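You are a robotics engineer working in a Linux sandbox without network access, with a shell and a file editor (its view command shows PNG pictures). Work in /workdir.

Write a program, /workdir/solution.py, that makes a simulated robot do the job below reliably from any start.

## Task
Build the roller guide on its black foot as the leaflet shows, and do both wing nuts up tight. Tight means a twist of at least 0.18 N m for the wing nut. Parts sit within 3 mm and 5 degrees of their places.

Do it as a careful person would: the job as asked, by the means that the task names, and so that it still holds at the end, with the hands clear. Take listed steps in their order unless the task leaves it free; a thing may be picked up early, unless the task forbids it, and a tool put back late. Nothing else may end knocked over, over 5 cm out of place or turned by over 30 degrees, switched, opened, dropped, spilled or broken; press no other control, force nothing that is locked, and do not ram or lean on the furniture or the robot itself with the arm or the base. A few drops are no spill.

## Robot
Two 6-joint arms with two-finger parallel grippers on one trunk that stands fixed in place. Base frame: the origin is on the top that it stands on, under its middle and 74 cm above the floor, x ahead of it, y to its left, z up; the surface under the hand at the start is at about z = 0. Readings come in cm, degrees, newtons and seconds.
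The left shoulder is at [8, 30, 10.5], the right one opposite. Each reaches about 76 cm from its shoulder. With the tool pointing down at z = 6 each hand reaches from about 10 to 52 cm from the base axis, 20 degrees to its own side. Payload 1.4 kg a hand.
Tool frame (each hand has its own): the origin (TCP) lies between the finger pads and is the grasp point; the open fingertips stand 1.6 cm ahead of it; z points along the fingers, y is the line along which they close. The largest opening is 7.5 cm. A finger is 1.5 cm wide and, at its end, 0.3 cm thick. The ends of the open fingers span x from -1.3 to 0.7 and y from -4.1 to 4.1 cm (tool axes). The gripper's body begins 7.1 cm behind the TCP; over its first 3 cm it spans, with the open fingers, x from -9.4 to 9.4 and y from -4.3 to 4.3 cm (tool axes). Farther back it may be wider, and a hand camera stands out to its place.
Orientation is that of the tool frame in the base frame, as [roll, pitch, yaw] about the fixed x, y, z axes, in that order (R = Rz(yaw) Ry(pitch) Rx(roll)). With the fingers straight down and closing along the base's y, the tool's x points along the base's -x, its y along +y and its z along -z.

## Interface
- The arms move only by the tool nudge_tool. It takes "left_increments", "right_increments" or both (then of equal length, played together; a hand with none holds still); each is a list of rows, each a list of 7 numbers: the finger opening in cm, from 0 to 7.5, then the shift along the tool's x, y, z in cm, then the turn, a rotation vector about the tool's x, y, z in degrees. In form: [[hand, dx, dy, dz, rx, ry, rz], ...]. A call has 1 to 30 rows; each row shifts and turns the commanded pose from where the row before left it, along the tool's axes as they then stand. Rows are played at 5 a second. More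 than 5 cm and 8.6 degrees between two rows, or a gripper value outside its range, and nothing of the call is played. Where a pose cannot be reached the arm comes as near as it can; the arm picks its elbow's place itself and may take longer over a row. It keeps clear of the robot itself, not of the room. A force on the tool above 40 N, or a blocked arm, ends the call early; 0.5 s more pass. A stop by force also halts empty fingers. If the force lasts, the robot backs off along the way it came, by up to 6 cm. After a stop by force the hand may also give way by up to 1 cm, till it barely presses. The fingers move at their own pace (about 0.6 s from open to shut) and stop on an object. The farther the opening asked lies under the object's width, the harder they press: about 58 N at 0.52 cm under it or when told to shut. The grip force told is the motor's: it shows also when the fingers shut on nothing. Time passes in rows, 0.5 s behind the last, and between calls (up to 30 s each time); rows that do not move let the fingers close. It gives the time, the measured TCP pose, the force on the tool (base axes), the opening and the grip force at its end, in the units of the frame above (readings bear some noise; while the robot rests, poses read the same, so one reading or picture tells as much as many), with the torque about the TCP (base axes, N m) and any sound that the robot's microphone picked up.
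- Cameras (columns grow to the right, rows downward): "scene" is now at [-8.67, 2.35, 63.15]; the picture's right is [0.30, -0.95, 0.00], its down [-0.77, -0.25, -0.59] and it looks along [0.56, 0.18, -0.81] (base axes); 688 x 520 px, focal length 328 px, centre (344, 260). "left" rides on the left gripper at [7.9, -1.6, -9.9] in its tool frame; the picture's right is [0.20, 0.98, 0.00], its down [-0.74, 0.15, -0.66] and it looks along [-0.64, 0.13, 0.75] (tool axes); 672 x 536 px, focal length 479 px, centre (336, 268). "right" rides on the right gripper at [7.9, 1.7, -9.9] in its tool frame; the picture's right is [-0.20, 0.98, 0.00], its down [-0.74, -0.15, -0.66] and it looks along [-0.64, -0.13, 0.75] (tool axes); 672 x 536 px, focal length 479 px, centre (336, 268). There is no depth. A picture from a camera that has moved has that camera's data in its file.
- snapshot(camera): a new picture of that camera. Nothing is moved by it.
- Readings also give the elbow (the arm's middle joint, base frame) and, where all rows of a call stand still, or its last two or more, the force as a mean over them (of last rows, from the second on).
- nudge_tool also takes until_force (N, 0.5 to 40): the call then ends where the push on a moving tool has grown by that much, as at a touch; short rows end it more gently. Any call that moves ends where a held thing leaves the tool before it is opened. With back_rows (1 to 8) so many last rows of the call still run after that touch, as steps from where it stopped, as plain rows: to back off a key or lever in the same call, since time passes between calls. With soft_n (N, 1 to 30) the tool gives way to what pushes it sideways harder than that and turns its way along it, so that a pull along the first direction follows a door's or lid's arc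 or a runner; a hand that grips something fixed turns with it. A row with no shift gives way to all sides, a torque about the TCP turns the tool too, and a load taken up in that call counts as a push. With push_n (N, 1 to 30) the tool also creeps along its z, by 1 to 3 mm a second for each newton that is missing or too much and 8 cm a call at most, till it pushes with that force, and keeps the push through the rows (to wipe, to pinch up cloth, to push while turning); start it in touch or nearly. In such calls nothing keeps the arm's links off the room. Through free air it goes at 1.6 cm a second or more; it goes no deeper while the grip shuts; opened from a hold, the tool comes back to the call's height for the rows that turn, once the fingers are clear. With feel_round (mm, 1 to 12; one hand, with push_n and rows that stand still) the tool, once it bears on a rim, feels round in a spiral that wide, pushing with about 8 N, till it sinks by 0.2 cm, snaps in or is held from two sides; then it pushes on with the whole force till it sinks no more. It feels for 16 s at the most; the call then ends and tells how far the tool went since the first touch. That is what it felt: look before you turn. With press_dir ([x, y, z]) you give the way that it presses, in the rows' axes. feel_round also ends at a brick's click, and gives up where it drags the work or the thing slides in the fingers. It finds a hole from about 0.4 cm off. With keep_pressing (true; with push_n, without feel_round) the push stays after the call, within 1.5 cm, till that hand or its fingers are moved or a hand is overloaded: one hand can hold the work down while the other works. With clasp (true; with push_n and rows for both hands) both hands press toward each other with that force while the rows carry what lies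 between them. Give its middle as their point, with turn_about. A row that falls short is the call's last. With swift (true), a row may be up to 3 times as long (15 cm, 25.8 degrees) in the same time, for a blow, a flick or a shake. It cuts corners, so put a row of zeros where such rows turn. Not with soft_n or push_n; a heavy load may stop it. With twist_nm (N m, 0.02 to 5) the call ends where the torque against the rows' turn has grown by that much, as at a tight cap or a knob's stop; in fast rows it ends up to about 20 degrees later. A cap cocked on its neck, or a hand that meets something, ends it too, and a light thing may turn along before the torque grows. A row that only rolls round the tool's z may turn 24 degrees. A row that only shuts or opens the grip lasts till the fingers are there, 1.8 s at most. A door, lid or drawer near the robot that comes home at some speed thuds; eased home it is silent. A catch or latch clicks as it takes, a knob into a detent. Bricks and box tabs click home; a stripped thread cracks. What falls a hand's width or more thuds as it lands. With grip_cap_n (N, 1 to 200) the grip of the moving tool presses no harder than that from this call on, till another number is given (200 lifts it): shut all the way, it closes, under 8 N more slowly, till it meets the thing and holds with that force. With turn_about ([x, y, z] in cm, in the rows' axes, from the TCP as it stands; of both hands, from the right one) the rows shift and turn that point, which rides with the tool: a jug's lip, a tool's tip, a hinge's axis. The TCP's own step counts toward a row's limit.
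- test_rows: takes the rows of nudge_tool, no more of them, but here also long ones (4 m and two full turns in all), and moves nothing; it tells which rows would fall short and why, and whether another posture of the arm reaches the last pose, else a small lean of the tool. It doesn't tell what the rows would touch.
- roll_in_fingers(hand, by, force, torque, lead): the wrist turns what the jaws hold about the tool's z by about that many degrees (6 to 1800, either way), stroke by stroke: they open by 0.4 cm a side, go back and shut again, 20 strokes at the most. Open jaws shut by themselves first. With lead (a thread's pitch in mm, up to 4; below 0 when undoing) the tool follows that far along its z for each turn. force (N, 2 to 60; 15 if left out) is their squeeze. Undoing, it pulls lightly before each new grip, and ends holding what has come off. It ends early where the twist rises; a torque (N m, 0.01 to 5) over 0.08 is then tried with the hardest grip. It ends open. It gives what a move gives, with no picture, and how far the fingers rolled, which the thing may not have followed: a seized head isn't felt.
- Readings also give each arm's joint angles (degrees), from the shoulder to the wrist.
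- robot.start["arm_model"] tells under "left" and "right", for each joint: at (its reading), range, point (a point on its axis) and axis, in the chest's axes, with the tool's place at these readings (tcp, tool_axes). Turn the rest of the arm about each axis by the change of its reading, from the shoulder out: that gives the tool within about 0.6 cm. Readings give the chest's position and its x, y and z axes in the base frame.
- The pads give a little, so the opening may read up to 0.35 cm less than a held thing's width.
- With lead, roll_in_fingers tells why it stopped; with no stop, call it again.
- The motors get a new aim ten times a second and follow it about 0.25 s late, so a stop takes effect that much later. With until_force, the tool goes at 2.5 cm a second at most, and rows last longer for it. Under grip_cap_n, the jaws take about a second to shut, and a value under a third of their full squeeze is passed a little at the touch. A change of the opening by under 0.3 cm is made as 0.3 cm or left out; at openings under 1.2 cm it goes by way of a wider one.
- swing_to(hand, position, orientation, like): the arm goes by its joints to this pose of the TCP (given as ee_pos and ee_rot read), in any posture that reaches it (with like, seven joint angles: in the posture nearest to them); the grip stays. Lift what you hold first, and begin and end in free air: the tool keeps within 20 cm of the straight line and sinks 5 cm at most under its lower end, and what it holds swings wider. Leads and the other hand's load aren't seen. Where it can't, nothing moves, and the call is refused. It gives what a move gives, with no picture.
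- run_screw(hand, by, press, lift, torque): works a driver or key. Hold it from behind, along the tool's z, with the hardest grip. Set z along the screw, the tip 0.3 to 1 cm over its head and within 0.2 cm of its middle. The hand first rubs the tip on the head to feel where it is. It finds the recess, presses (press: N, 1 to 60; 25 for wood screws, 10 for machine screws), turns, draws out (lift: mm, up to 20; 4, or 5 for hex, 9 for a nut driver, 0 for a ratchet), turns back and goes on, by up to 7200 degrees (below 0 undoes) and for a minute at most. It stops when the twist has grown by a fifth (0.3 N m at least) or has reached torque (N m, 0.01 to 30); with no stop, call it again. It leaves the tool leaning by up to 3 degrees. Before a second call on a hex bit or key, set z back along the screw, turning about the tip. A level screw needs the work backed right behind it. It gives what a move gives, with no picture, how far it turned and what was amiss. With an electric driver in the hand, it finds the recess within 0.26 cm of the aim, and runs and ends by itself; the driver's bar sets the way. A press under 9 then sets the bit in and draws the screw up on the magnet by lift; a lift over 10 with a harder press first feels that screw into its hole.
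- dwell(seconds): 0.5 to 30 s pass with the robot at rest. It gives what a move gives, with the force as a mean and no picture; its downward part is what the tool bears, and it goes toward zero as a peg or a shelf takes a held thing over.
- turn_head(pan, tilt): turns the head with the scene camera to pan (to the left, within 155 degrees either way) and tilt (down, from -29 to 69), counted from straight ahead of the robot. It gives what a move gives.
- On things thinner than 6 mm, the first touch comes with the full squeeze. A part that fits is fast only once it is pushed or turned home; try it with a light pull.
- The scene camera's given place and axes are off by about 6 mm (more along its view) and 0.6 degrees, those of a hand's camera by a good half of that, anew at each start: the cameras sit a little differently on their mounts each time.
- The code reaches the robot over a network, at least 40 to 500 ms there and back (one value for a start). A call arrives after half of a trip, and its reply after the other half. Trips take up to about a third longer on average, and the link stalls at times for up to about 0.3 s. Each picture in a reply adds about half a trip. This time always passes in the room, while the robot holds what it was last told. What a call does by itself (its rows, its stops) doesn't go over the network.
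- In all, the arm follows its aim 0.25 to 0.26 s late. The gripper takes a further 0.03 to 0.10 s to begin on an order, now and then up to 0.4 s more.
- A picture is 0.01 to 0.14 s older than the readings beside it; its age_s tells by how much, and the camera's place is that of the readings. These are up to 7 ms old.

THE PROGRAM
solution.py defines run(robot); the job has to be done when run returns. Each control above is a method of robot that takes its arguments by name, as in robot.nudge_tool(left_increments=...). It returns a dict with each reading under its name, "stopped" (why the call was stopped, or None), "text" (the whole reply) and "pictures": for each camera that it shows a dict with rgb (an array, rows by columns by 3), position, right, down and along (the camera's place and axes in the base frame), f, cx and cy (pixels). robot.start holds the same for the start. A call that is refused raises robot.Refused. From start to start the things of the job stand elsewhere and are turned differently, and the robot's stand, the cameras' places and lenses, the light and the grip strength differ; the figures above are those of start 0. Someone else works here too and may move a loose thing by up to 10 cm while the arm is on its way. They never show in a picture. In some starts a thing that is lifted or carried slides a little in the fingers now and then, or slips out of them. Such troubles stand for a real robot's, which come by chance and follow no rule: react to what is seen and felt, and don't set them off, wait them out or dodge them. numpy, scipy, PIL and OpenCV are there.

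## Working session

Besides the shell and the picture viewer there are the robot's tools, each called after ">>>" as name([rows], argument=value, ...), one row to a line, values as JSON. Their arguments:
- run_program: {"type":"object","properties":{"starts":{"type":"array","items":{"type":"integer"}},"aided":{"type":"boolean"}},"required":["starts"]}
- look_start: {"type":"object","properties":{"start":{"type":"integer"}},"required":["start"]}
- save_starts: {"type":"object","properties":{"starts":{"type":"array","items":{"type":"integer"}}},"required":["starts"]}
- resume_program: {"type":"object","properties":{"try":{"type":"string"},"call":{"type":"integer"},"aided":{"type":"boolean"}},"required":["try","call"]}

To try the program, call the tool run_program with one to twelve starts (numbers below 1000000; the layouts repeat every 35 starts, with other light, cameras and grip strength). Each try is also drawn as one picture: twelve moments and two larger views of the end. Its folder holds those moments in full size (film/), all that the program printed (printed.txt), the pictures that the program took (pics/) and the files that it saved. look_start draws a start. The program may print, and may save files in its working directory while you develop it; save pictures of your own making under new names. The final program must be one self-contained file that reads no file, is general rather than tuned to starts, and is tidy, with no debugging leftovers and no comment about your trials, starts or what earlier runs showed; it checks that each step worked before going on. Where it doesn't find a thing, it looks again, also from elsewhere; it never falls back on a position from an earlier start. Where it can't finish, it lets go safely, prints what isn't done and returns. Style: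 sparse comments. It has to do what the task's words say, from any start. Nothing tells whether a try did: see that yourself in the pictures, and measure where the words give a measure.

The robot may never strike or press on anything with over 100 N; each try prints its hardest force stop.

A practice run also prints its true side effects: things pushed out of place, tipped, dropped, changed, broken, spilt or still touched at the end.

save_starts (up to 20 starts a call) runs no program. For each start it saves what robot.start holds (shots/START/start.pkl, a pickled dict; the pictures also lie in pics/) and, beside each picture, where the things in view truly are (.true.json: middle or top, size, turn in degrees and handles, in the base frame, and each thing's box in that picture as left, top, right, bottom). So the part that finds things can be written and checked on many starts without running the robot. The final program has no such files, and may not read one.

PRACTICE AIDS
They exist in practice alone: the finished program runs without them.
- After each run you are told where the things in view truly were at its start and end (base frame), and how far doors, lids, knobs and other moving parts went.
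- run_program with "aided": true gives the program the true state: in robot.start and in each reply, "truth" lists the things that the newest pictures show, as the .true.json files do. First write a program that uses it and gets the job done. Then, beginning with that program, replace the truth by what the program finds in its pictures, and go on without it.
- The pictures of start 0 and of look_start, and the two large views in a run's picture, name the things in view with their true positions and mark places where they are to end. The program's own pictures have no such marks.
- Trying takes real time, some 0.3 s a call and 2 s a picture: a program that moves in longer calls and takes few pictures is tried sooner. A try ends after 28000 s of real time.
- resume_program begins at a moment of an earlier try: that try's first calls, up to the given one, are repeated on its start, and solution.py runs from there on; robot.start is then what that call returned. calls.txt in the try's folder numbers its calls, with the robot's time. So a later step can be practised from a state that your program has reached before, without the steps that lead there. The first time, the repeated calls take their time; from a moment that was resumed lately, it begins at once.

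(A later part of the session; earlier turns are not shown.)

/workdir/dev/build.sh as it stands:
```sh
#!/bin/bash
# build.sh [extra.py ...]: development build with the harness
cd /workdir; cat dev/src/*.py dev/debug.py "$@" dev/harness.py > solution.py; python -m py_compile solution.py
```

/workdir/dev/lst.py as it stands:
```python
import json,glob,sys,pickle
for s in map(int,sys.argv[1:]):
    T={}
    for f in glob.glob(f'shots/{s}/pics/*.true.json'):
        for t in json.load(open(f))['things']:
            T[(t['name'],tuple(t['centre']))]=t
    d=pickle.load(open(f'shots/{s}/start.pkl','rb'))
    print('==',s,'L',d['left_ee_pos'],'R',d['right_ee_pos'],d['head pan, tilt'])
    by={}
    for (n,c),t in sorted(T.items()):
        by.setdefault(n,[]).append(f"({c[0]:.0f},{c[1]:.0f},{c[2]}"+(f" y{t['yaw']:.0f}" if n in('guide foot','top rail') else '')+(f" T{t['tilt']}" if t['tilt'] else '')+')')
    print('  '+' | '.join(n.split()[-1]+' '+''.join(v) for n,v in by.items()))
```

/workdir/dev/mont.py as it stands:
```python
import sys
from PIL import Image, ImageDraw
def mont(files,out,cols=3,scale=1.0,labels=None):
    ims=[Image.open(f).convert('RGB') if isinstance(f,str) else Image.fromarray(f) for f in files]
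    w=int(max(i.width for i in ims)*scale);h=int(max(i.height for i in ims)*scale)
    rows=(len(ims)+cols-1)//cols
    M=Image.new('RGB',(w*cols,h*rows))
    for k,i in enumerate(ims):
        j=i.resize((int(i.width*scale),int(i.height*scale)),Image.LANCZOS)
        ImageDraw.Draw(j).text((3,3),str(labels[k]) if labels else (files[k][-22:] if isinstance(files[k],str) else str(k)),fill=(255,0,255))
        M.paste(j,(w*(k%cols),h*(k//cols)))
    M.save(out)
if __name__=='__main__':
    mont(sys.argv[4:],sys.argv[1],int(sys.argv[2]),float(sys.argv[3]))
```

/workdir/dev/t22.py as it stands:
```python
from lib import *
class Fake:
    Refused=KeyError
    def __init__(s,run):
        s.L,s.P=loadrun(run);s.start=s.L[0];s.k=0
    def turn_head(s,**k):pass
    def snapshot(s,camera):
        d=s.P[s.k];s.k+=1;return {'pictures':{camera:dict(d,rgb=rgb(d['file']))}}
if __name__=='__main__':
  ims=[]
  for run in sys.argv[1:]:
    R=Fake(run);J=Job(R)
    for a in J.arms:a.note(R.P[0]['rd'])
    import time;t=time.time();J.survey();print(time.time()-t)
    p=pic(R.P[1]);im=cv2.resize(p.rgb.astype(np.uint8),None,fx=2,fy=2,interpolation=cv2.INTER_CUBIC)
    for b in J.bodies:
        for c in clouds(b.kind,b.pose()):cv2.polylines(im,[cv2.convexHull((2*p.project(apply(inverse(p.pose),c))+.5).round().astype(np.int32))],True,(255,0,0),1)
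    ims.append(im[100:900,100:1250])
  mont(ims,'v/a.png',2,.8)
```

```bash
cd /workdir/dev; export OMP_NUM_THREADS=1; mkdir -p v; python t22.py /workdir/runs/022_start0 /workdir/runs/022_start21 /workdir/runs/022_start4 /workdir/runs/022_start15 /workdir/runs/022_start33 2>&1 | tail -20; cd ..; python dev/lst.py 0 21 4 15 33
```

```text
survey lea(60,-3)0.0 sta(73,31)0.5 boa(56,36)0.6 foo(40,22)0.9 tra(28,5)0.9 spa(26,4)0.0 spa(30,7)0.0 rol(32,-17)0.9 rol(32,-2)0.9 rol(23,-8)0.9 bus(31,27)0.9 nut(46,1)0.8 nut(14,1)0.8 spa(46,14)0.8 spa(51,20)0.8 rai(24,34)0.6 bus(38,48)0.6 bus(64,33)0.5 was(58,42)0.3 axl(73,31)0.3 was(51,35)0.3 axl(69,28)0.3 was(54,38)0.3 axl(76,33)0.2
6.899065017700195
survey lea(64,7)0.0 sta(45,30)0.6 boa(33,29)0.6 foo(19,22)0.9 tra(36,-16)1.0 spa(36,-19)0.0 spa(36,-14)0.0 rai(42,9)1.0 rol(31,-2)0.9 rol(29,-24)0.9 rol(29,-16)0.9 spa(25,2)0.9 nut(44,-5)0.8 nut(53,-19)0.8 spa(46,-12)0.8 bus(16,38)0.6 was(30,24)0.5 bus(41,30)0.5 bus(35,29)0.5 was(30,29)0.4 was(31,34)0.4 axl(45,34)0.2 axl(46,25)0.2 axl(45,30)0.2
7.385262489318848
survey lea(64,21)0.0 sta(47,40)0.6 boa(29,40)0.6 foo(31,24)0.9 tra(37,-7)1.0 spa(37,-9)0.0 spa(37,-4)0.0 rai(48,11)1.0 bus(41,16)0.9 bus(35,13)0.9 rol(27,12)0.9 rol(30,-3)0.8 nut(26,-30)0.8 spa(37,8)0.8 spa(36,3)0.8 rol(53,-27)0.6 nut(43,-28)0.5 bus(35,45)0.5 was(25,45)0.4 was(26,40)0.4 was(27,35)0.4 axl(47,40)0.3 axl(45,44)0.3 axl(49,36)0.2
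6.7501561641693115
survey lea(64,19)0.0 sta(46,47)0.6 boa(30,46)0.6 foo(36,26)0.9 tra(38,-6)0.9 spa(38,-8)0.0 spa(37,-3)0.0 rai(24,5)0.9 rol(26,-6)0.9 rol(21,14)0.9 rol(37,-28)0.8 nut(12,-3)0.8 nut(49,14)0.8 spa(43,15)0.8 spa(40,-4)0.7 bus(47,36)0.6 bus(19,33)0.6 was(28,52)0.4 was(27,47)0.4 was(27,42)0.4 bus(49,57)0.3 axl(45,42)0.3 axl(46,47)0.2 axl(47,51)0.2
6.715378522872925
survey lea(62,-4)0.0 sta(70,29)0.6 boa(53,33)0.6 foo(38,20)0.9 tra(28,-2)0.9 spa(27,-3)0.0 spa(30,0)0.0 rai(37,-17)1.0 spa(15,8)0.9 rol(25,-19)0.9 rol(15,-9)0.9 spa(17,-2)0.9 nut(33,14)0.8 nut(20,19)0.8 bus(50,27)0.7 bus(28,39)0.6 was(48,31)0.3 was(54,39)0.3 bus(66,45)0.3 axl(69,25)0.3 was(51,35)0.3 axl(70,29)0.3 spa(3,13)0.2 axl(71,33)0.2
7.487814664840698
== 0 L [39.88, 29.42, 10.73] R [30.65, -29.53, 12.56] [17.8, 53.7]
  bush (31,28,1.4)(64,33,0.7 T90) | foot (40,23,3.4 y-135) | roller (23,-7,1.3)(32,-16,1.3)(32,-1,1.3) | spacer (46,15,1.6)(51,21,1.6) | axle (69,28,3.1)(72,31,3.1)(76,34,3.1) | washer (51,35,1.9)(54,39,1.9) | rail (24,34,0.6 y4) | nut (14,2,0.9)(46,2,0.9)
== 21 L [39.3, 29.46, 12.51] R [39.5, -29.51, 12.68] [6.7, 57.1]
  bush (35,29,2.2)(41,30,0.7 T90) | foot (19,23,3.4 y92) | roller (28,-24,1.3)(29,-16,1.3)(30,-2,1.3) | spacer (25,2,1.6)(46,-12,1.6) | axle (45,34,3.1)(45,30,3.1)(45,25,3.1) | washer (29,24,1.9)(30,29,1.9)(30,34,1.9) | rail (42,9,0.6 y121) | nut (44,-5,0.9)
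== 4 L [25.83, 47.68, 11.3] R [39.88, -29.42, 12.15] [9.9, 53.7]
  bush (33,44,2.2)(34,14,1.4)(40,17,1.4) | foot (30,25,3.4 y-171) | roller (26,13,1.3)(29,-2,1.3)(51,-25,1.3) | spacer (35,4,1.6)(36,8,1.6) | axle (43,44,3.1)(45,40,3.1)(47,36,3.1) | washer (24,45,1.9)(24,40,1.9)(25,35,1.9) | rail (46,11,0.6 y-90)
== 15 L [22.48, 50.82, 11.49] R [39.9, -29.59, 12.11] [16.4, 54.1]
  bush (18,34,1.4)(46,37,1.4)(48,58,1.4) | foot (35,28,3.4 y-163) | roller (20,14,1.3)(26,-5,1.3)(37,-27,1.3) | spacer (39,-3,2.4)(43,16,1.6) | axle (44,43,3.1)(45,48,3.1)(45,52,3.1) | washer (26,42,1.9)(26,48,1.9)(27,52,1.9) | rail (24,6,0.6 y-7)
== 33 L [39.7, 29.48, 11.16] R [39.99, -29.5, 11.99] [14.5, 56.5]
  bush (27,39,1.4)(49,27,2.2) | foot (38,20,3.4 y-42) | roller (3,12,1.3)(15,-9,1.3)(24,-18,1.3) | spacer (15,9,1.6)(16,-2,1.6) | axle (68,26,3.1)(69,30,3.1)(70,34,3.1) | washer (46,32,1.9)(50,36,1.9)(53,39,1.9) | rail (37,-16,0.6 y139) | nut (32,14,0.9)
```

```bash
cd /workdir; dev/build.sh; rm -rf dev/src_v6; cp -r dev/src dev/src_v6
```

```text
(no output)
```

>>> run_program(starts=[0,21,32,12,4,33,15,10,17,3,14,30], aided=true)

```text
start 0: the program ran to its end; ended at 1536 s after 693 calls; force stops 0; side effects: none; picture: runs/026_start0/film.png
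truly, at the start (base frame, cm): guide foot middle [40.3, 23.3, 3.4], turned -135.0 degrees; steel axle middle [75.5, 34.0, 3.1], turned -140.0 degrees; guide roller middle [31.9, -16.1, 1.3], turned 147.0 degrees; steel axle middle [72.0, 31.2, 3.1], turned -140.0 degrees; thrust washer middle [53.9, 38.8, 1.9], turned -131.0 degrees; bronze bush middle [31.3, 27.6, 1.4], turned -86.0 degrees; guide roller middle [23.0, -7.2, 1.3], turned -165.0 degrees; steel axle middle [68.6, 28.3, 3.1], turned -140.0 degrees; thrust washer middle [50.6, 35.0, 1.9], turned -131.0 degrees; bronze bush middle [63.6, 33.3, 0.7], turned -131.0 degrees; guide roller middle [32.1, -1.3, 1.3], turned -90.0 degrees; top rail middle [23.5, 34.5, 0.6], turned 4.0 degrees; spacer middle [46.3, 14.6, 1.6], turned -37.0 degrees; spacer middle [51.2, 20.8, 1.6], turned -23.0 degrees; wing nut middle [13.5, 1.6, 0.9], turned -50.0 degrees; wing nut middle [46.2, 1.8, 0.9], turned 166.0 degrees
truly, at the end (base frame, cm): guide foot middle [39.9, 23.5, 3.4], turned -136.0 degrees; steel axle middle [39.9, 23.5, 3.1], turned -163.0 degrees; guide roller middle [37.3, 21.0, 3.2], turned -107.0 degrees; steel axle middle [42.5, 26.0, 3.1], turned -135.0 degrees; guide roller middle [39.9, 23.5, 3.2], turned -46.0 degrees; steel axle middle [37.3, 21.0, 3.1], turned 179.0 degrees; guide roller middle [42.5, 26.0, 3.2], turned 14.0 degrees; top rail middle [39.9, 23.6, 5.4], turned 44.0 degrees; spacer middle [35.4, 19.1, 3.2], turned -11.0 degrees; wing nut middle [44.4, 27.9, 6.8], turned 34.0 degrees; wing nut middle [35.4, 19.1, 6.8], turned -164.0 degrees
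The guide is built and both nuts are tight.
693 1536 cpu 82.13

start 21: the program ran to its end; ended at 1933 s after 1007 calls; force stops 0; side effects: none; picture: runs/026_start21/film.png
truly, at the start (base frame, cm): guide foot middle [18.9, 22.6, 3.4], turned 92.0 degrees; steel axle middle [44.7, 34.2, 3.1], turned -86.0 degrees; thrust washer middle [30.5, 34.2, 1.9], turned -97.0 degrees; guide roller middle [28.5, -24.2, 1.3], turned 147.0 degrees; steel axle middle [45.1, 29.7, 3.1], turned -86.0 degrees; thrust washer middle [29.9, 29.2, 1.9], turned -97.0 degrees; bronze bush middle [41.1, 29.6, 0.7], turned 82.0 degrees; guide roller middle [28.6, -15.6, 1.3], turned 123.0 degrees; steel axle middle [45.4, 25.2, 3.1], turned -86.0 degrees; thrust washer middle [29.3, 24.2, 1.9], turned -97.0 degrees; bronze bush middle [35.1, 29.2, 2.2], turned -110.0 degrees; guide roller middle [30.3, -2.2, 1.3], turned 144.0 degrees; top rail middle [41.6, 8.6, 0.6], turned 121.0 degrees; spacer middle [25.1, 1.9, 1.6], turned -58.0 degrees; spacer middle [45.5, -12.5, 1.6], turned 95.0 degrees; wing nut middle [43.8, -5.0, 0.9], turned 98.0 degrees
truly, at the end (base frame, cm): guide foot middle [20.0, 14.6, 3.4], turned 88.0 degrees; steel axle middle [19.8, 11.0, 3.1], turned -107.0 degrees; guide roller middle [20.1, 18.2, 3.2], turned -125.0 degrees; steel axle middle [20.0, 14.6, 3.1], turned -92.0 degrees; guide roller middle [20.0, 14.6, 3.2], turned 113.0 degrees; steel axle middle [20.1, 18.2, 3.1], turned -78.0 degrees; guide roller middle [19.8, 11.0, 3.2], turned 113.0 degrees; top rail middle [20.0, 14.7, 5.4], turned 87.0 degrees; spacer middle [19.7, 8.3, 3.2], turned -63.0 degrees; spacer middle [20.2, 20.9, 3.2], turned 149.0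 degrees; wing nut middle [19.7, 8.3, 6.8], turned -19.0 degrees; wing nut middle [20.2, 20.9, 6.8], turned 170.0 degrees
The guide is built and both nuts are tight.
1007 1933 cpu 193.76

start 32: the program ran to its end; ended at 1764 s after 770 calls; force stops 1, the hardest at 40 N; side effects: none; picture: runs/026_start32/film.png
truly, at the start (base frame, cm): guide foot middle [36.9, 30.7, 3.4], turned -33.0 degrees; thrust washer middle [61.4, 38.9, 1.9], turned -136.0 degrees; bronze bush middle [61.3, 16.5, 1.4], turned 128.0 degrees; guide roller middle [52.3, 19.8, 1.3], turned 116.0 degrees; thrust washer middle [57.8, 35.4, 1.9], turned -136.0 degrees; bronze bush middle [74.4, 34.4, 1.4], turned 30.0 degrees; guide roller middle [28.5, -23.2, 1.3], turned 49.0 degrees; thrust washer middle [54.3, 31.9, 1.9], turned -136.0 degrees; bronze bush middle [48.7, 23.0, 1.4], turned 17.0 degrees; guide roller middle [25.4, 9.7, 1.3], turned 166.0 degrees; top rail middle [49.1, 7.7, 0.6], turned -129.0 degrees; spacer middle [21.9, 18.6, 1.6], turned -161.0 degrees; spacer middle [16.9, -3.1, 1.6], turned -152.0 degrees; wing nut middle [12.3, -11.0, 0.9], turned 63.0 degrees; wing nut middle [34.3, -3.2, 0.9], turned 166.0 degrees; bush board middle [59.9, 33.2, 1.0], turned -136.0 degrees
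truly, at the end (base frame, cm): guide foot middle [37.1, 30.9, 3.4], turned -34.0 degrees; steel axle middle [34.1, 32.8, 3.1], turned -169.0 degrees; guide roller middle [37.1, 30.9, 3.2], turned 101.0 degrees; steel axle middle [37.1, 30.9, 3.1], turned -149.0 degrees; guide roller middle [34.1, 32.8, 3.2], turned 91.0 degrees; steel axle middle [40.1, 28.9, 3.1], turned -153.0 degrees; guide roller middle [40.1, 28.9, 3.2], turned 179.0 degrees; top rail middle [37.1, 30.9, 5.4], turned 147.0 degrees; spacer middle [42.4, 27.4, 3.2], turned -134.0 degrees; spacer middle [31.9, 34.3, 3.2], turned -64.0 degrees; wing nut middle [42.4, 27.4, 6.8], turned -174.0 degrees; wing nut middle [31.9, 34.4, 6.8], turned -133.0 degrees; collet chuck middle [-47.2, -61.0, 7.1], turned -135.0 degrees; collet chuck middle [-49.8, -53.5, 7.1], turned -135.0 degrees; collet chuck middle [-52.1, -66.0, 7.1], turned -135.0 degrees; chuck stand middle [-52.2, -61.0, 3.9], turned -135.0 degrees
The guide is built and both nuts are tight.
770 1764 cpu 106.95

start 12: the program ran to its end; ended at 846 s after 299 calls; force stops 0; side effects: none; picture: runs/026_start12/film.png
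truly, at the start (base frame, cm): guide foot middle [29.7, 4.3, 3.4], turned 78.0 degrees; steel axle middle [53.0, 34.8, 3.1], turned -105.0 degrees; thrust washer middle [34.6, 37.8, 1.9], turned -88.0 degrees; bronze bush middle [9.8, 19.8, 1.4], turned 60.0 degrees; guide roller middle [40.9, 15.9, 1.3], turned -140.0 degrees; steel axle middle [51.8, 30.5, 3.1], turned -105.0 degrees; thrust washer middle [34.8, 32.8, 1.9], turned -88.0 degrees; bronze bush middle [21.5, 18.0, 1.4], turned 103.0 degrees; guide roller middle [24.9, -18.8, 1.3], turned -102.0 degrees; steel axle middle [50.7, 26.1, 3.1], turned -105.0 degrees; thrust washer middle [35.0, 27.9, 1.9], turned -88.0 degrees; bronze bush middle [52.8, -1.0, 1.4], turned 136.0 degrees; guide roller middle [15.2, -8.9, 1.3], turned 93.0 degrees; top rail middle [50.3, -21.7, 0.6], turned -83.0 degrees; spacer middle [27.0, -25.2, 1.6], turned 17.0 degrees; spacer middle [28.2, -36.3, 1.6], turned 166.0 degrees
truly, at the end (base frame, cm): guide foot middle [29.7, 4.3, 3.4], turned 78.0 degrees; steel axle middle [30.4, 7.8, 3.1], turned 153.0 degrees; thrust washer middle [30.4, 7.8, 1.8], turned 154.0 degrees; bronze bush middle [9.8, 19.8, 1.4], turned 60.0 degrees; thrust washer middle [29.7, 4.3, 1.8], turned 168.0 degrees; bronze bush middle [29.0, 0.8, 3.3], turned 32.0 degrees; thrust washer middle [28.9, 0.8, 1.8], turned 168.0 degrees; bronze bush middle [29.7, 4.3, 3.3], turned 108.0 degrees; guide roller middle [15.2, -8.9, 1.3], turned 93.0 degrees; top rail middle [50.3, -21.7, 0.6], turned -83.0 degrees; spacer middle [28.2, -36.3, 1.6], turned 166.0 degrees; bush board middle [37.8, 33.2, 1.0], turned -88.0 degrees; axle stand middle [51.8, 30.8, 1.1], turned -106.0 degrees
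Gave up: it found no way there; nothing moved
Gave up: it found no way there; nothing moved
Not done: fit a bush, fit a roller, fit a roller, fit a roller, fit a spacer, fit a spacer, fit a rail, fit a nut, fit a nut
299  844 cpu 290.68

start 4: the program ran to its end; ended at 1458 s after 789 calls; force stops 0; side effects: none; picture: runs/026_start4/film.png
truly, at the start (base frame, cm): guide foot middle [29.5, 25.0, 3.4], turned -171.0 degrees; steel axle middle [42.7, 44.4, 3.1], turned -64.0 degrees; thrust washer middle [23.7, 44.7, 1.9], turned -84.0 degrees; bronze bush middle [33.5, 14.1, 1.4], turned 171.0 degrees; guide roller middle [25.6, 12.9, 1.3], turned -20.0 degrees; steel axle middle [44.7, 40.3, 3.1], turned -64.0 degrees; thrust washer middle [24.2, 39.8, 1.9], turned -84.0 degrees; bronze bush middle [32.7, 44.4, 2.2], turned -3.0 degrees; guide roller middle [51.2, -25.1, 1.3], turned 162.0 degrees; steel axle middle [46.7, 36.3, 3.1], turned -64.0 degrees; thrust washer middle [24.7, 34.8, 1.9], turned -84.0 degrees; bronze bush middle [39.7, 16.9, 1.4], turned 82.0 degrees; guide roller middle [28.8, -2.5, 1.3], turned -77.0 degrees; top rail middle [46.1, 11.4, 0.6], turned -90.0 degrees; spacer middle [36.0, 8.5, 1.6], turned -92.0 degrees; spacer middle [35.1, 3.6, 1.6], turned 17.0 degrees
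truly, at the end (base frame, cm): guide foot middle [29.4, 24.5, 3.4], turned -176.0 degrees; steel axle middle [33.0, 24.8, 3.1], turned -85.0 degrees; guide roller middle [33.0, 24.8, 3.2], turned 29.0 degrees; steel axle middle [29.4, 24.5, 3.1], turned -147.0 degrees; guide roller middle [25.9, 24.3, 3.2], turned -164.0 degrees; steel axle middle [25.8, 24.3, 3.1], turned -63.0 degrees; guide roller middle [29.4, 24.5, 3.2], turned -12.0 degrees; top rail middle [29.4, 24.6, 5.4], turned 4.0 degrees; spacer middle [23.1, 24.0, 3.2], turned 37.0 degrees; wing nut middle [35.7, 25.0, 6.8], turned -6.0 degrees; wing nut middle [23.1, 24.0, 6.8], turned 17.0 degrees; bush board middle [27.1, 40.1, 1.0], turned -84.0 degrees
The guide is built and both nuts are tight.
789 1458 cpu 97.95

start 33: the program ran to its end; ended at 1547 s after 820 calls; force stops 0; side effects: none; picture: runs/026_start33/film.png
truly, at the start (base frame, cm): guide foot middle [37.8, 20.3, 3.4], turned -42.0 degrees; steel axle middle [70.1, 34.3, 3.1], turned -104.0 degrees; thrust washer middle [53.3, 39.3, 1.9], turned -133.0 degrees; bronze bush middle [26.8, 38.9, 1.4], turned 57.0 degrees; guide roller middle [15.0, -8.8, 1.3], turned 51.0 degrees; steel axle middle [69.0, 29.9, 3.1], turned -104.0 degrees; thrust washer middle [49.9, 35.6, 1.9], turned -133.0 degrees; bronze bush middle [49.1, 27.2, 2.2], turned -158.0 degrees; guide roller middle [3.2, 12.5, 1.3], turned -74.0 degrees; steel axle middle [67.9, 25.5, 3.1], turned -104.0 degrees; thrust washer middle [46.5, 32.0, 1.9], turned -133.0 degrees; guide roller middle [24.5, -18.2, 1.3], turned -48.0 degrees; top rail middle [36.6, -16.4, 0.6], turned 139.0 degrees; spacer middle [16.2, -1.9, 1.6], turned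 -93.0 degrees; spacer middle [14.6, 8.8, 1.6], turned -54.0 degrees; wing nut middle [32.3, 14.0, 0.9], turned -95.0 degrees
truly, at the end (base frame, cm): guide foot middle [37.7, 20.5, 3.4], turned -42.0 degrees; steel axle middle [35.0, 22.9, 3.1], turned -148.0 degrees; guide roller middle [37.7, 20.5, 3.2], turned 85.0 degrees; steel axle middle [40.3, 18.1, 3.1], turned -117.0 degrees; guide roller middle [40.3, 18.1, 3.2], turned -26.0 degrees; steel axle middle [37.7, 20.5, 3.1], turned -101.0 degrees; guide roller middle [35.0, 22.9, 3.2], turned -26.0 degrees; top rail middle [37.7, 20.5, 5.4], turned 138.0 degrees; spacer middle [33.0, 24.7, 3.2], turned -37.0 degrees; spacer middle [42.4, 16.3, 3.2], turned -19.0 degrees; wing nut middle [33.0, 24.7, 6.8], turned 11.0 degrees; wing nut middle [42.4, 16.3, 6.8], turned -160.0 degrees
The guide is built and both nuts are tight.
820 1547 cpu 88.90

start 15: the program ran to its end; ended at 1314 s after 701 calls; force stops 0; side effects: none; picture: runs/026_start15/film.png
truly, at the start (base frame, cm): guide foot middle [35.4, 27.8, 3.4], turned -163.0 degrees; steel axle middle [45.3, 52.2, 3.1], turned -98.0 degrees; thrust washer middle [26.9, 52.5, 1.9], turned -96.0 degrees; bronze bush middle [45.8, 37.2, 1.4], turned -87.0 degrees; guide roller middle [36.8, -27.1, 1.3], turned -21.0 degrees; steel axle middle [44.6, 47.8, 3.1], turned -98.0 degrees; thrust washer middle [26.4, 47.5, 1.9], turned -96.0 degrees; bronze bush middle [17.9, 33.9, 1.4], turned -20.0 degrees; guide roller middle [20.4, 14.5, 1.3], turned 121.0 degrees; steel axle middle [44.0, 43.3, 3.1], turned -98.0 degrees; thrust washer middle [25.9, 42.5, 1.9], turned -96.0 degrees; bronze bush middle [47.8, 57.8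, 1.4], turned 158.0 degrees; guide roller middle [26.2, -5.0, 1.3], turned 125.0 degrees; top rail middle [23.8, 5.5, 0.6], turned -7.0 degrees; spacer middle [42.8, 16.1, 1.6], turned 60.0 degrees; spacer middle [39.2, -2.9, 2.4], turned -140.0 degrees
truly, at the end (base frame, cm): guide foot middle [35.8, 25.4, 3.4], turned 178.0 degrees; steel axle middle [32.2, 25.5, 3.1], turned -136.0 degrees; guide roller middle [32.2, 25.5, 3.2], turned 21.0 degrees; steel axle middle [39.4, 25.3, 3.1], turned -119.0 degrees; guide roller middle [39.4, 25.3, 3.2], turned 165.0 degrees; steel axle middle [35.8, 25.4, 3.1], turned -180.0 degrees; guide roller middle [35.8, 25.4, 3.2], turned -175.0 degrees; top rail middle [35.8, 25.4, 5.4], turned -2.0 degrees; spacer middle [28.6, 26.0, 3.2], turned -160.0 degrees; wing nut middle [42.1, 25.1, 6.8], turned -61.0 degrees; wing nut middle [29.5, 25.6, 6.8], turned -39.0 degrees
The guide is built and both nuts are tight.
701 1314 cpu 79.54

start 10: the program ran to its end; ended at 1424 s after 725 calls; force stops 0; side effects: none; picture: runs/026_start10/film.png
truly, at the start (base frame, cm): guide foot middle [19.6, 10.4, 3.4], turned -146.0 degrees; steel axle middle [53.7, 14.0, 3.1], turned -146.0 degrees; thrust washer middle [43.6, 27.4, 1.9], turned -132.0 degrees; bronze bush middle [26.2, 35.0, 1.4], turned -123.0 degrees; guide roller middle [43.0, -1.2, 1.3], turned -74.0 degrees; thrust washer middle [40.3, 23.7, 1.9], turned -132.0 degrees; bronze bush middle [28.3, -1.1, 1.4], turned 146.0 degrees; guide roller middle [33.9, 6.1, 1.3], turned -87.0 degrees; thrust washer middle [36.9, 20.0, 1.9], turned -132.0 degrees; bronze bush middle [50.7, 29.0, 1.4], turned 28.0 degrees; guide roller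 middle [11.6, -9.3, 1.3], turned 47.0 degrees; top rail middle [23.2, -32.7, 0.6], turned 166.0 degrees; spacer middle [26.4, -20.2, 1.6], turned -29.0 degrees; spacer middle [37.0, -13.7, 1.6], turned -142.0 degrees; wing nut middle [22.7, 0.9, 0.9], turned -95.0 degrees; wing nut middle [-9.0, -11.9, 0.9], turned 58.0 degrees
truly, at the end (base frame, cm): guide foot middle [20.1, 9.2, 3.4], turned -161.0 degrees; steel axle middle [16.7, 8.0, 3.1], turned 154.0 degrees; guide roller middle [16.7, 8.0, 3.2], turned -177.0 degrees; steel axle middle [20.1, 9.2, 3.1], turned 169.0 degrees; guide roller middle [23.4, 10.5, 3.2], turned -36.0 degrees; steel axle middle [23.5, 10.4, 3.1], turned 94.0 degrees; guide roller middle [20.1, 9.2, 3.2], turned -70.0 degrees; top rail middle [20.1, 9.2, 5.4], turned -161.0 degrees; spacer middle [14.1, 7.2, 3.2], turned -71.0 degrees; wing nut middle [26.0, 11.3, 6.8], turned -66.0 degrees; wing nut middle [14.1, 7.1, 6.8], turned 143.0 degrees
The guide is built and both nuts are tight.
725 1424 cpu 82.05

start 17: the program ran to its end; ended at 1520 s after 743 calls; force stops 0; side effects: none; picture: runs/026_start17/film.png
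truly, at the start (base frame, cm): guide foot middle [12.6, 10.0, 3.4], turned -81.0 degrees; thrust washer middle [21.5, 52.6, 1.9], turned -119.0 degrees; bronze bush middle [54.1, 55.0, 1.4], turned -106.0 degrees; guide roller middle [44.4, 11.3, 1.3], turned -77.0 degrees; thrust washer middle [19.1, 48.2, 1.9], turned -119.0 degrees; bronze bush middle [34.1, 19.9, 1.4], turned -108.0 degrees; guide roller middle [28.0, 13.1, 1.3], turned -18.0 degrees; steel axle middle [43.5, 45.8, 3.1], turned -111.0 degrees; bronze bush middle [25.4, 25.5, 1.4], turned -85.0 degrees; guide roller middle [21.6, -22.2, 1.3], turned 21.0 degrees; top rail middle [55.3, -15.6, 0.6], turned -173.0 degrees; spacer middle [27.9, 20.2, 1.6], turned -125.0 degrees; spacer middle [29.2, 28.4, 1.6], turned 34.0 degrees; wing nut middle [44.5, 20.2, 0.9], turned 106.0 degrees; wing nut middle [39.2, 17.4, 0.9], turned 35.0 degrees; axle stand middle [45.1, 50.0, 1.1], turned -111.0 degrees
truly, at the end (base frame, cm): guide foot middle [15.2, 8.8, 3.4], turned -67.0 degrees; guide roller middle [13.8, 12.1, 3.2], turned -104.0 degrees; guide roller middle [16.6, 5.6, 3.2], turned -55.0 degrees; guide roller middle [15.2, 8.8, 3.2], turned 16.0 degrees; top rail middle [15.2, 8.8, 5.4], turned -67.0 degrees; wing nut middle [44.5, 20.2, 0.9], turned 106.0 degrees; wing nut middle [17.7, 3.0, 6.8], turned -42.0 degrees
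Gave up: no way to take the nut
Not done: fit a nut, make sure that a nut is tight
743 1520 cpu 105.37

start 3: the program ran to its end; ended at 1346 s after 683 calls; force stops 0; side effects: none; picture: runs/026_start3/film.png
truly, at the start (base frame, cm): guide foot middle [15.4, 9.0, 3.4], turned -117.0 degrees; steel axle middle [41.1, 37.5, 3.1], turned -101.0 degrees; thrust washer middle [19.6, 48.1, 1.9], turned -109.0 degrees; guide roller middle [21.2, -14.9, 1.3], turned -56.0 degrees; steel axle middle [40.2, 33.1, 3.1], turned -101.0 degrees; bronze bush middle [45.8, 20.5, 1.4], turned 126.0 degrees; guide roller middle [26.8, 12.1, 1.3], turned 44.0 degrees; steel axle middle [39.3, 28.7, 3.1], turned -101.0 degrees; bronze bush middle [18.7, 27.1, 1.4], turned -170.0 degrees; guide roller middle [33.7, 13.8, 1.3], turned -65.0 degrees; top rail middle [38.9, -7.3, 0.6], turned -99.0 degrees; spacer middle [26.5, -19.9, 1.6], turned -77.0 degrees; spacer middle [41.8, -19.7, 1.6], turned -77.0 degrees; wing nut middle [40.7, 11.7, 0.9], turned -94.0 degrees; wing nut middle [15.1, -8.6, 0.9], turned 22.0 degrees; axle stand middle [40.2, 33.1, 1.1], turned -101.0 degrees
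truly, at the end (base frame, cm): guide foot middle [15.6, 9.3, 3.4], turned -122.0 degrees; steel axle middle [17.5, 12.4, 3.1], turned 133.0 degrees; guide roller middle [17.5, 12.4, 3.2], turned -99.0 degrees; steel axle middle [15.6, 9.4, 3.1], turned -167.0 degrees; guide roller middle [13.7, 6.3, 3.2], turned -31.0 degrees; steel axle middle [13.7, 6.3, 3.1], turned -33.0 degrees; guide roller middle [15.6, 9.3, 3.2], turned -158.0 degrees; top rail middle [15.6, 9.4, 5.4], turned -122.0 degrees; spacer middle [12.3, 4.0, 3.2], turned -92.0 degrees; spacer middle [19.0, 14.7, 3.2], turned -4.0 degrees; wing nut middle [18.9, 14.7, 6.8], turned -25.0 degrees; wing nut middle [12.3, 4.0, 6.8], turned -57.0 degrees; bush board middle [20.9, 42.5, 1.0], turned -109.0 degrees
The guide is built and both nuts are tight.
683 1346 cpu 83.68

start 14: the program ran to its end; ended at 1475 s after 753 calls; force stops 0; side effects: none; picture: runs/026_start14/film.png
truly, at the start (base frame, cm): guide foot middle [22.1, 17.7, 3.4], turned 15.0 degrees; steel axle middle [45.7, 39.4, 3.1], turned -83.0 degrees; bronze bush middle [35.4, 9.6, 1.4], turned -71.0 degrees; guide roller middle [42.0, -27.8, 1.3], turned 123.0 degrees; steel axle middle [46.3, 35.0, 3.1], turned -83.0 degrees; bronze bush middle [16.3, 29.5, 1.4], turned -126.0 degrees; guide roller middle [23.2, -19.8, 1.3], turned -175.0 degrees; steel axle middle [46.9, 30.5, 3.1], turned -83.0 degrees; thrust washer middle [28.1, 37.4, 1.9], turned -84.0 degrees; bronze bush middle [36.9, 5.0, 1.4], turned 25.0 degrees; guide roller middle [26.9, -5.3, 1.3], turned -88.0 degrees; top rail middle [45.4, -2.6, 0.6], turned 98.0 degrees; spacer middle [38.4, -18.7, 1.6], turned 130.0 degrees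; spacer middle [46.0, 9.8, 1.6], turned -177.0 degrees; wing nut middle [14.1, -15.0, 0.9], turned 89.0 degrees; wing nut middle [15.1, 1.9, 0.9], turned 35.0 degrees
truly, at the end (base frame, cm): guide foot middle [22.1, 17.4, 3.4], turned 11.0 degrees; steel axle middle [25.6, 18.1, 3.1], turned 137.0 degrees; guide roller middle [18.5, 16.6, 3.2], turned 149.0 degrees; steel axle middle [22.1, 17.4, 3.1], turned -142.0 degrees; guide roller middle [22.1, 17.4, 3.2], turned -90.0 degrees; steel axle middle [18.5, 16.7, 3.1], turned -65.0 degrees; guide roller middle [25.6, 18.1, 3.2], turned -20.0 degrees; top rail middle [22.1, 17.4, 5.4], turned -169.0 degrees; spacer middle [15.9, 16.2, 3.2], turned 178.0 degrees; wing nut middle [15.9, 16.2, 6.8], turned 149.0 degrees; wing nut middle [28.2, 18.6, 6.8], turned -49.0 degrees
The guide is built and both nuts are tight.
753 1475 cpu 91.21

start 30: the program ran to its end; ended at 1442 s after 736 calls; force stops 0; side effects: none; picture: runs/026_start30/film.png
truly, at the start (base frame, cm): guide foot middle [36.0, 13.4, 3.4], turned -2.0 degrees; steel axle middle [40.8, 32.2, 3.1], turned -79.0 degrees; bronze bush middle [30.7, 31.6, 2.2], turned 155.0 degrees; guide roller middle [50.0, -6.8, 1.3], turned -112.0 degrees; steel axle middle [41.7, 27.7, 3.1], turned -79.0 degrees; bronze bush middle [18.7, 16.5, 1.4], turned 171.0 degrees; guide roller middle [47.0, 0.8, 1.3], turned 83.0 degrees; steel axle middle [42.5, 23.3, 3.1], turned -79.0 degrees; thrust washer middle [22.2, 33.7, 1.9], turned -96.0 degrees; bronze bush middle [20.9, 21.5, 1.4], turned 166.0 degrees; guide roller middle [29.9, -9.2, 1.3], turned 4.0 degrees; top rail middle [50.2, -16.5, 0.6], turned 4.0 degrees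; spacer middle [11.7, -8.2, 1.6], turned 23.0 degrees; spacer middle [33.1, 4.3, 1.6], turned -44.0 degrees; wing nut middle [54.7, -23.9, 0.9], turned 174.0 degrees; wing nut middle [36.5, -34.4, 0.9], turned 147.0 degrees
truly, at the end (base frame, cm): guide foot middle [35.8, 13.1, 3.4], turned -6.0 degrees; guide roller middle [32.2, 13.5, 3.2], turned -73.0 degrees; guide roller middle [35.8, 13.1, 3.2], turned 107.0 degrees; top rail middle [35.8, 13.2, 5.4], turned 174.0 degrees; spacer middle [29.5, 13.8, 3.2], turned 64.0 degrees; wing nut middle [29.5, 13.8, 6.8], turned -8.0 degrees; wing nut middle [42.0, 12.5, 6.8], turned -19.0 degrees
The guide is built and both nuts are tight.
736 1442 cpu 95.17
```

```bash
cd /workdir; for s in 0 21 32 12 4 33 15 10 17 3 14 30; do echo "== $s"; grep -E "SETBACK|STOP|REFUSED|slide|set down|route" runs/026_start$s/say.txt | cut -c1-150; done
```

```text
== 0
526 1152 set down [18.032 -4.932  0.16 ] [ 0.06 -0.13  6.3 ]
== 21
507  965 SETBACK the roller did not go on
643 1202 slide [19.206 22.509] [21.055 12.065] 0.00 left cost 0.7 tilt 10 goal [21.015 12.154  4.859]
832 1583 set down [23.004 -2.432  0.152] [0.14 0.07 5.87]
== 32
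171  377 SETBACK the board is not where it was seen
305  694 STOP stopped in row 8 (left hand): the force on the tool passed its limit at 40 N (the readings
305  694 SETBACK the left arm was stopped: stopped in row 8 (left hand): the force on the tool passed its limit at 40 N (the readings are from after t
463 1033 set down [12.874 -4.808  0.278] [-0.17  1.04  8.2 ]
== 12
253  634 SETBACK the left arm was stopped: left hand out of reach, approached as far as the arm can
283  754 SETBACK the left arm was stopped: left hand out of reach, approached as far as the arm can
293  844 REFUSED swing_to it found no way there; nothing moved
293  844 SETBACK it found no way there; nothing moved
294  844 REFUSED swing_to it found no way there; nothing moved
294  844 SETBACK it found no way there; nothing moved
295  844 REFUSED swing_to it found no way there; nothing moved
295  844 SETBACK it found no way there; nothing moved
296  844 REFUSED swing_to it found no way there; nothing moved
296  844 SETBACK it found no way there; nothing moved
297  844 REFUSED swing_to it found no way there; nothing moved
297  844 SETBACK it found no way there; nothing moved
298  844 REFUSED swing_to it found no way there; nothing moved
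298  844 SETBACK it found no way there; nothing moved
299  844 REFUSED swing_to it found no way there; nothing moved
== 4
333  554 SETBACK the roller did not go on
458  775 set down [17.861 -5.201  0.889] [ 0.05 -0.64  9.84]
617 1113 set down [22.848 -2.624  0.261] [-0.87  0.22  6.17]
== 33
258  474 STOP stopped in row 21 (left hand): the arm was blocked (forearm on something outside); the com
258  474 SETBACK the left arm was stopped: stopped in row 21 (left hand): the arm was blocked (forearm on something outside); the commanded pose is no
262  485 set down [26.67   9.338  0.581] [ 0.29 -1.16  3.93]
264  488 SETBACK the bush has to be taken anew
512  926 set down [22.818 10.009  0.235] [ 1.32 -0.91  6.7 ]
== 15
== 10
== 17
237  440 SETBACK no roller where one was expected
269  498 SETBACK no roller was seen
384  718 slide [11.617  9.774] [15.029  7.253] 15.00 right cost 0.2 tilt 10 goal [15.094  7.22   4.828]
536 1031 slide [13.651  8.259] [15.608  7.44 ] 0.00 left cost 0.0 tilt 0 goal [15.641  7.366  4.811]
548 1049 SETBACK no way to take the nut
548 1049 slide [14.342  8.322] [14.929  6.942] 0.00 left cost 0.0 tilt 0 goal [15.019  6.915  4.814]
560 1068 SETBACK no way to take the nut
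560 1068 slide [14.31   8.327] [14.896  6.946] 0.00 left cost 0.1 tilt 0 goal [14.987  6.927  4.808]
572 1086 SETBACK no way to take the nut
572 1086 slide [14.305  8.384] [14.891  7.003] 0.00 left cost 1.7 tilt 0 goal [14.983  6.988  4.806]
590 1116 SETBACK no way to take the nut
590 1116 slide [14.339  8.273] [14.921  6.89 ] 0.00 left cost 0.0 tilt 0 goal [15.014  6.885  4.814]
602 1131 SETBACK no nut where one was expected
602 1131 slide [14.318  8.386] [14.901  7.004] 0.00 left cost 1.7 tilt 0 goal [14.986  6.995  4.805]
718 1451 SETBACK no nut was seen
726 1467 slide [14.484  8.662] [15.068  7.28 ] 0.00 right cost 2.6 tilt 10 goal [15.152  7.271  4.8  ]
741 1509 SETBACK no way to take the nut
== 3
== 14
588 1136 set down [15.466 -5.022 -0.042] [-0.79  0.13  3.56]
== 30
347  610 set down [20.306 -2.718 -0.014] [-0.24 -0.47  5.81]
400  725 set down [22.85  -2.551  0.403] [1.71 1.44 7.26]
561 1079 set down [27.867 -0.028  0.2  ] [0.26 0.4  6.  ]
```

```bash
cd /workdir; grep -n "plan spacer" runs/026_start15/say.txt; awk '/plan spacer/{f=1} /plan rail/{f=0} f' runs/026_start15/say.txt | cut -c1-160
```

```text
399:294  513 plan spacer [43.166 15.106  1.6  ] left cost 0.4 tilt 5 goal [41.919 28.71   4.999]
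430:318  552 plan spacer [40.477 -3.893  1.601] left cost 1.5 tilt 15 goal [29.813 25.169  5.027]
294  513 plan spacer [43.166 15.106  1.6  ] left cost 0.4 tilt 5 goal [41.919 28.71   4.999]
296  518    see foot 0.91/168/1.1 [ 0.1 -0.2 -0.  -0.  -0.   0. ] 
296  518    see nut 0.77/242/0.3 [ 0.7  0.7  0.   0.  -0.  -4.2] 
296  518    see spacer 0.92/195/0.3 [-0.3  1.1  0.  -0.   0.   0. ] 
296  518 replan left cost 0.4 tilt 5 goal [41.91  28.711  4.997]
298  522    see spacer 0.87/260/0.8 [ 0.4  1.7 -0.  -0.1  0.   0. ] DRIFT 0.25
298  522 at grasp [-0.316 -2.024 -2.299]
300  524    see spacer 0.94/267/2.1 [ 0.2 -0.2 -0.  -0.  -0.   0.1] 
300  524 at grasp [2.914 1.892 2.359]
302  527    see spacer 0.79/263/4.8 [-0.1 -0.3 -0.   0.   0.   0. ] 
302  527 at grasp [-1.597  0.495 -1.739]
303  528 shut 1.19 [ 1.23 -0.47  2.15]
305  530    see spacer 0.94/146/0.9 [-0.1  0.1 -0.4  0.  -0.3 -0. ] 
305  530 in hand [-1.459  0.875 -0.943  0.095 -0.247 -0.003]
307  534    see spacer 0.93/138/0.4 [ 0.1 -0.  -0.   0.1 -0.1  0. ] 
307  534    see foot 0.92/679/3.0 [-0.1 -0.5 -0.  -0.   0.   0.2] 
307  534    miss [ 1.9  1.1 86.6 -0.3  0.2]
309  536    see spacer 0.97/138/0.3 [ 0. -0. -0.  0. -0. -0.] 
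309  536    see foot 0.94/682/1.8 [-0.   0.3  0.   0.  -0.  -0. ] 
309  536    miss [-1.9 -0.3 79.6  2.1 -0.5]
309  536    aim [-0.802 -0.876]
310  539    aim [2.433 1.211]
311  541    aim [-1.799 -0.114]
312  543    aim [ 0.081 -0.084]
313  546 sunk [0. 0.] [ 0.8 -0.4 59.6 -0.9  0.3] [ 0.05 -0.02  1.  ]
315  548    see spacer 0.98/143/0.4 [ 0.  0. -0.  0. -0. -0.] 
315  548    see foot 0.93/697/1.5 [ 0.   0.2  0.   0.   0.  -0.1] 
315  548    miss [ 0.5 -0.3 46.1 -0.5  0.2]
318  552    see foot 0.94/618/0.7 [ 0.1  0.   0.  -0.   0.  -0. ] 
318  552    see spacer 0.98/106/0.2 [0.1 0.  0.  0.1 0.  0. ] 
318  552 TRUE spacer [-6.26  0.03  3.2 ] tilt 0 yaw 106.0 foot [35.4, 27.8] -163.00
318  552 plan spacer [40.477 -3.893  1.601] left cost 1.5 tilt 15 goal [29.813 25.169  5.027]
320  557    see tray 0.83/385/1.4 [ 0.  -0.2  0.  -0.   0.   0.1] 
320  557    see spacer 0.21/236/1.4 [0. 0. 0. 0. 0. 0.] 
320  557    see spacer 0.23/169/1.9 [0. 0. 0. 0. 0. 0.] 
320  557    see spacer 0.79/148/0.8 [-9.5  1.9  0.  -0.   0.   0.8] DRIFT 1.20
320  557 replan left cost 2.3 tilt 15 goal [29.81  25.17   5.026]
322  562    see tray 0.85/375/3.2 [ 0.  -0.3 -0.  -0.  -0.   0. ] 
322  562    see spacer 0.15/250/1.5 [0. 0. 0. 0. 0. 0.] 
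322  562    see spacer 0.31/244/2.9 [0. 0. 0. 0. 0. 0.] 
322  562    see spacer 0.77/143/0.5 [ 5.4  0.4  0.  -0.   0.  -0.4] DRIFT 1.20
322  562 replan left cost 1.8 tilt 15 goal [29.803 25.176  5.027]
326  570    see spacer 0.71/140/1.0 [ 4.6 -0.3  0.1 -0.   0.  -4.4] DRIFT 1.20
326  570 at grasp [ 4.029  0.495 -0.657]
330  577    see spacer 0.78/142/0.4 [-2.5 -2.1  0.  -0.  -0.   4.6] DRIFT 1.20
330  577 at grasp [-2.151  2.663 -1.436]
334  584    see spacer 0.74/154/1.6 [ 2.5  1.2  0.1  0.  -0.  10.6] DRIFT 0.25
334  584 at grasp [ 2.998 -2.021  0.101]
335  586 shut 1.16 [-0.68  1.14  0.69]
337  588    see spacer 0.69/135/4.5 [-6.3  2.7  0.2  3.8 11.8  0.2] DRIFT 0.10
337  588 in hand [-3.663  1.967  1.506  3.834 12.05   0.226]
339  593    see spacer 0.74/135/0.5 [-0.2  0.1  0.1 -0.  -0.4  0. ] 
339  593    see foot 0.82/891/0.7 [ 0.  -0.1 -0.  -0.   0.  -0. ] 
339  593    miss [-1.5 -0.5 89.6  1.3 -0.9]
341  595    see spacer 0.75/135/0.4 [-0.1  0.   0.1 -0.1 -0.6  0. ] 
341  595    see foot 0.86/948/1.2 [ 0.2  0.1 -0.   0.   0.  -0. ] 
341  595    miss [-2.3  0.5 77.6  3.1 -1.5]
341  595    aim [-1.047 -0.505]
342  598    aim [1.523 0.188]
343  600    aim [ 0.655 -0.092]
344  602 sunk [0. 0.] [ 1.2 -0.7 60.6 -1.4  0.2] [-3.29  0.63  1.8 ]
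346  605    see spacer 0.77/136/0.3 [-0.  -0.   0.1 -0.1 -0.6  0. ] 
346  605    see foot 0.83/1040/2.6 [ 0.4  0.3 -0.   0.  -0.  -0.1] 
346  605    miss [-0.3 -0.1 61.   1.6 -0.6]
348  607    see spacer 0.77/138/0.4 [-0.1  0.   0.1 -0.  -0.6  0. ] 
348  607    see foot 0.81/984/2.5 [-0.2 -0.4 -0.   0.   0.   0. ] 
348  607    miss [ 0.8  0.5 78.6  0.2 -0.2]
350  610    see spacer 0.76/138/0.3 [-0.1  0.   0.1 -0.  -0.5  0. ] 
350  610    see foot 0.82/966/0.9 [ 0.1 -0.1 -0.   0.   0.   0. ] 
350  610    miss [-1.5  0.4 79.   3.2 -1.3]
350  610    aim [ 1.546 -0.826]
351  612    aim [ 1.222 -0.048]
352  614    aim [ 1.108 -0.587]
353  616    aim [0.149 0.457]
354  619 sunk [0.17 0.  ] [-0.3  0.6 61.  -1.   0.2] [-2.11  0.39  3.54]
356  621    see spacer 0.77/138/0.3 [-0.   0.   0.  -0.  -0.2  0. ] 
356  621    see foot 0.77/1017/2.1 [ 0.2  0.3 -0.   0.   0.  -0.1] 
356  621    miss [-1.1  1.2 61.5  0.9 -0.5]
358  624    see spacer 0.73/138/0.3 [-0.1  0.   0.1 -0.1 -0.4  0. ] 
358  624    see foot 0.79/991/2.7 [-0.3 -0.4 -0.   0.   0.   0. ] 
358  624    miss [ 1.  -0.3 78.1 -0.   0. ]
360  626    see spacer 0.76/139/0.3 [-0.1  0.   0.1 -0.  -0.4  0. ] 
360  626    see foot 0.79/968/0.8 [-0.  -0.  -0.   0.   0.   0.1] 
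360  626    miss [-0.7  1.3 78.2  3.2 -1.6]
360  626    aim [-1.278  1.198]
361  629    aim [ 0.611 -0.188]
362  632 sunk [-0.17  0.  ] [ 4.  -1.8 56.7 -1.9  1.3] [-1.31  0.36 -0.21]
364  634    see spacer 0.74/139/0.2 [-0.1  0.   0.1 -0.  -0.2  0. ] 
364  634    see foot 0.80/1157/0.7 [ 0.1 -0.1 -0.   0.   0.   0. ] 
364  634    miss [ 2.6 -1.5 48.7 -0.2  0.1]
367  637    see foot 0.80/857/1.5 [-0.2  0.2  0.   0.   0.   0.1] 
367  637    see spacer 0.38/207/1.5 [0. 0. 0. 0. 0. 0.] 
367  637 TRUE spacer [ 7.22 -0.33  3.2 ] tilt 0 yaw -141.0 foot [35.4, 27.8] -163.00
369  640    see foot 0.91/1083/0.9 [-0.1  0.1 -0.  -0.  -0.  -0. ] 
369  640    see spacer 0.52/120/1.6 [-0.6  0.7 -0.1 -0.1 -0.1 -0. ] 
369  640 TRUE spacer [ 7.22 -0.33  3.2 ] tilt 0 yaw -141.0 foot [35.4, 27.8] -163.00
```

```bash
cd /workdir/dev; export OMP_NUM_THREADS=1; cat t48.py; cat lib.py | head -70
```

```text
"""t48.py run n...: expected outlines over the pictures taken at those calls"""
from replay import *
import replay
run=sys.argv[1]; ns=list(map(int,sys.argv[2:]))
R=Replay(run,max(ns)+1); replay.PROXY=R; replay.say=lambda *a:None
import lib; lib.Outline=Outline
_look=Bench.look; fs=[]
def look(self,arm):
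    v=_look(self,arm)
    if R.n in ns:
        st=self.belief.mean; items=[(b.shape,v.relative(b)(st),v.screens(b,self.bodies)) for b in self.bodies]
        items=[i for i in items if Outline(v,*i).length>10]
        im=draw(v,items,1.3,(0,0,*v.size)); f=f'/tmp/v{R.n}.png'; Image.fromarray(im).save(f); fs.append(f)
        print(R.n,(arm.q/DEG).round(),arm.pose()[:3,3].round(1)); pickle.dump(dumps((self,arm,v)),open(f'/tmp/v{R.n}.pkl','wb'))
    return v
Bench.look=look
j=Job(R)
try: j.build()
except (End,Setback) as e: pass
mont('/tmp/m.png',2,1,fs) if 0 else os.system('python mont.py /tmp/m.png 2 1 '+' '.join(fs))
import glob,sys,pickle,json
sys.path.insert(0,'/workdir/dev')
from mont import mont
from PIL import Image
exec(compile(''.join(open(f).read() for f in sorted(glob.glob('/workdir/dev/src/*.py'))),'/workdir/dev/all.py','exec'))
open('/workdir/dev/all.py','w').write(''.join(open(f).read() for f in sorted(glob.glob('/workdir/dev/src/*.py'))))
np.set_printoptions(precision=3,suppress=True,linewidth=200)
def rgb(f): return np.array(Image.open(f).convert('RGB'))
def start(s): return pickle.load(open(f'/workdir/shots/{s}/start.pkl','rb'))
def loadrun(run):
    L=pickle.load(open(run+'/log.pkl','rb')); fs=sorted((f for f in glob.glob(run+'/pics/*.png') if '/000_' not in f),key=lambda f:int(f.split('/')[-1].split('_')[0]))
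    for h,p in L[0]['pictures'].items(): p['rgb']=rgb(f'{run}/pics/000_{h}.png')
    out=[];last=None;k=0
    for d in L[1:]:
        if d['pictures']:
            (h,pd),=d['pictures'].items(); out.append(dict(pd,file=fs[k],hand=h,rd=last,n=d['n'],truth=d.get('truth')));k+=1
        else:last=d
    return L,out
def pic(d): return Picture(dict(d,rgb=rgb(d['file'])))
def draw(picture,items,S=3,box=None,gamma=1):
    im=(255*(picture.rgb/255)**gamma).astype(np.uint8)
    px=[(Outline(picture,sh,T,sc).pixels) for sh,T,sc in items]
    if box is None:
        a=np.vstack(px); c=(a.min(0)+a.max(0))/2; r=(a.max(0)-a.min(0)).max()/2+12; box=np.r_[c-r,c+r]
    x0,y0,x1,y1=np.array(box).astype(int)
    im=np.pad(im,((400,400),(400,400),(0,0)))[y0+400:y1+400,x0+400:x1+400]
    if S>20:S=S/(x1-x0)
    im=cv2.resize(im,None,fx=S,fy=S,interpolation=cv2.INTER_CUBIC)
    for k,p in enumerate(px):
        for u in p: cv2.circle(im,tuple((((u-[x0,y0]+.5)*S-.5)*16).astype(int)),14,[(255,0,0),(0,255,0),(0,255,255)][k%3],-1,cv2.LINE_AA,4)
    return im
exec(open('/workdir/dev/debug.py').read())
def say(*a):print(*[('%.2f' % x if isinstance(x, float) else x) for x in a])
def keep(j):pass
PROXY=None

import types as _types
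_mod = _types.ModuleType('job'); sys.modules['job'] = _mod
for _k, _v in list(globals().items()):
    if isinstance(_v, type): setattr(_mod, _k, _v)
class _U(pickle.Unpickler):
    def persistent_load(s, k): return None
def state(path): return _U(open(path,'rb')).load()
def shot(run,n): return next(d for d in loadrun(run)[1] if d['n']==n)
```

```bash
cd /workdir/dev; export OMP_NUM_THREADS=1; export SRC=/workdir/dev/src_v6; python t48.py /workdir/runs/026_start15 320 334 346 369
```

```text
320 [-44.  43.  38.  83.  -4. -15.] [40.1 -3.9  8.4]
334 [-44.  45.  49.  73.  -8. -31.] [40.  -3.9  2.7]
346 [ -9. -23. 119.  58.   2.   2.] [29.3 25.2  8.7]
369 [-12.   1.  94.  87.  -1.  -2.] [28.5 24.8 10.8]
```

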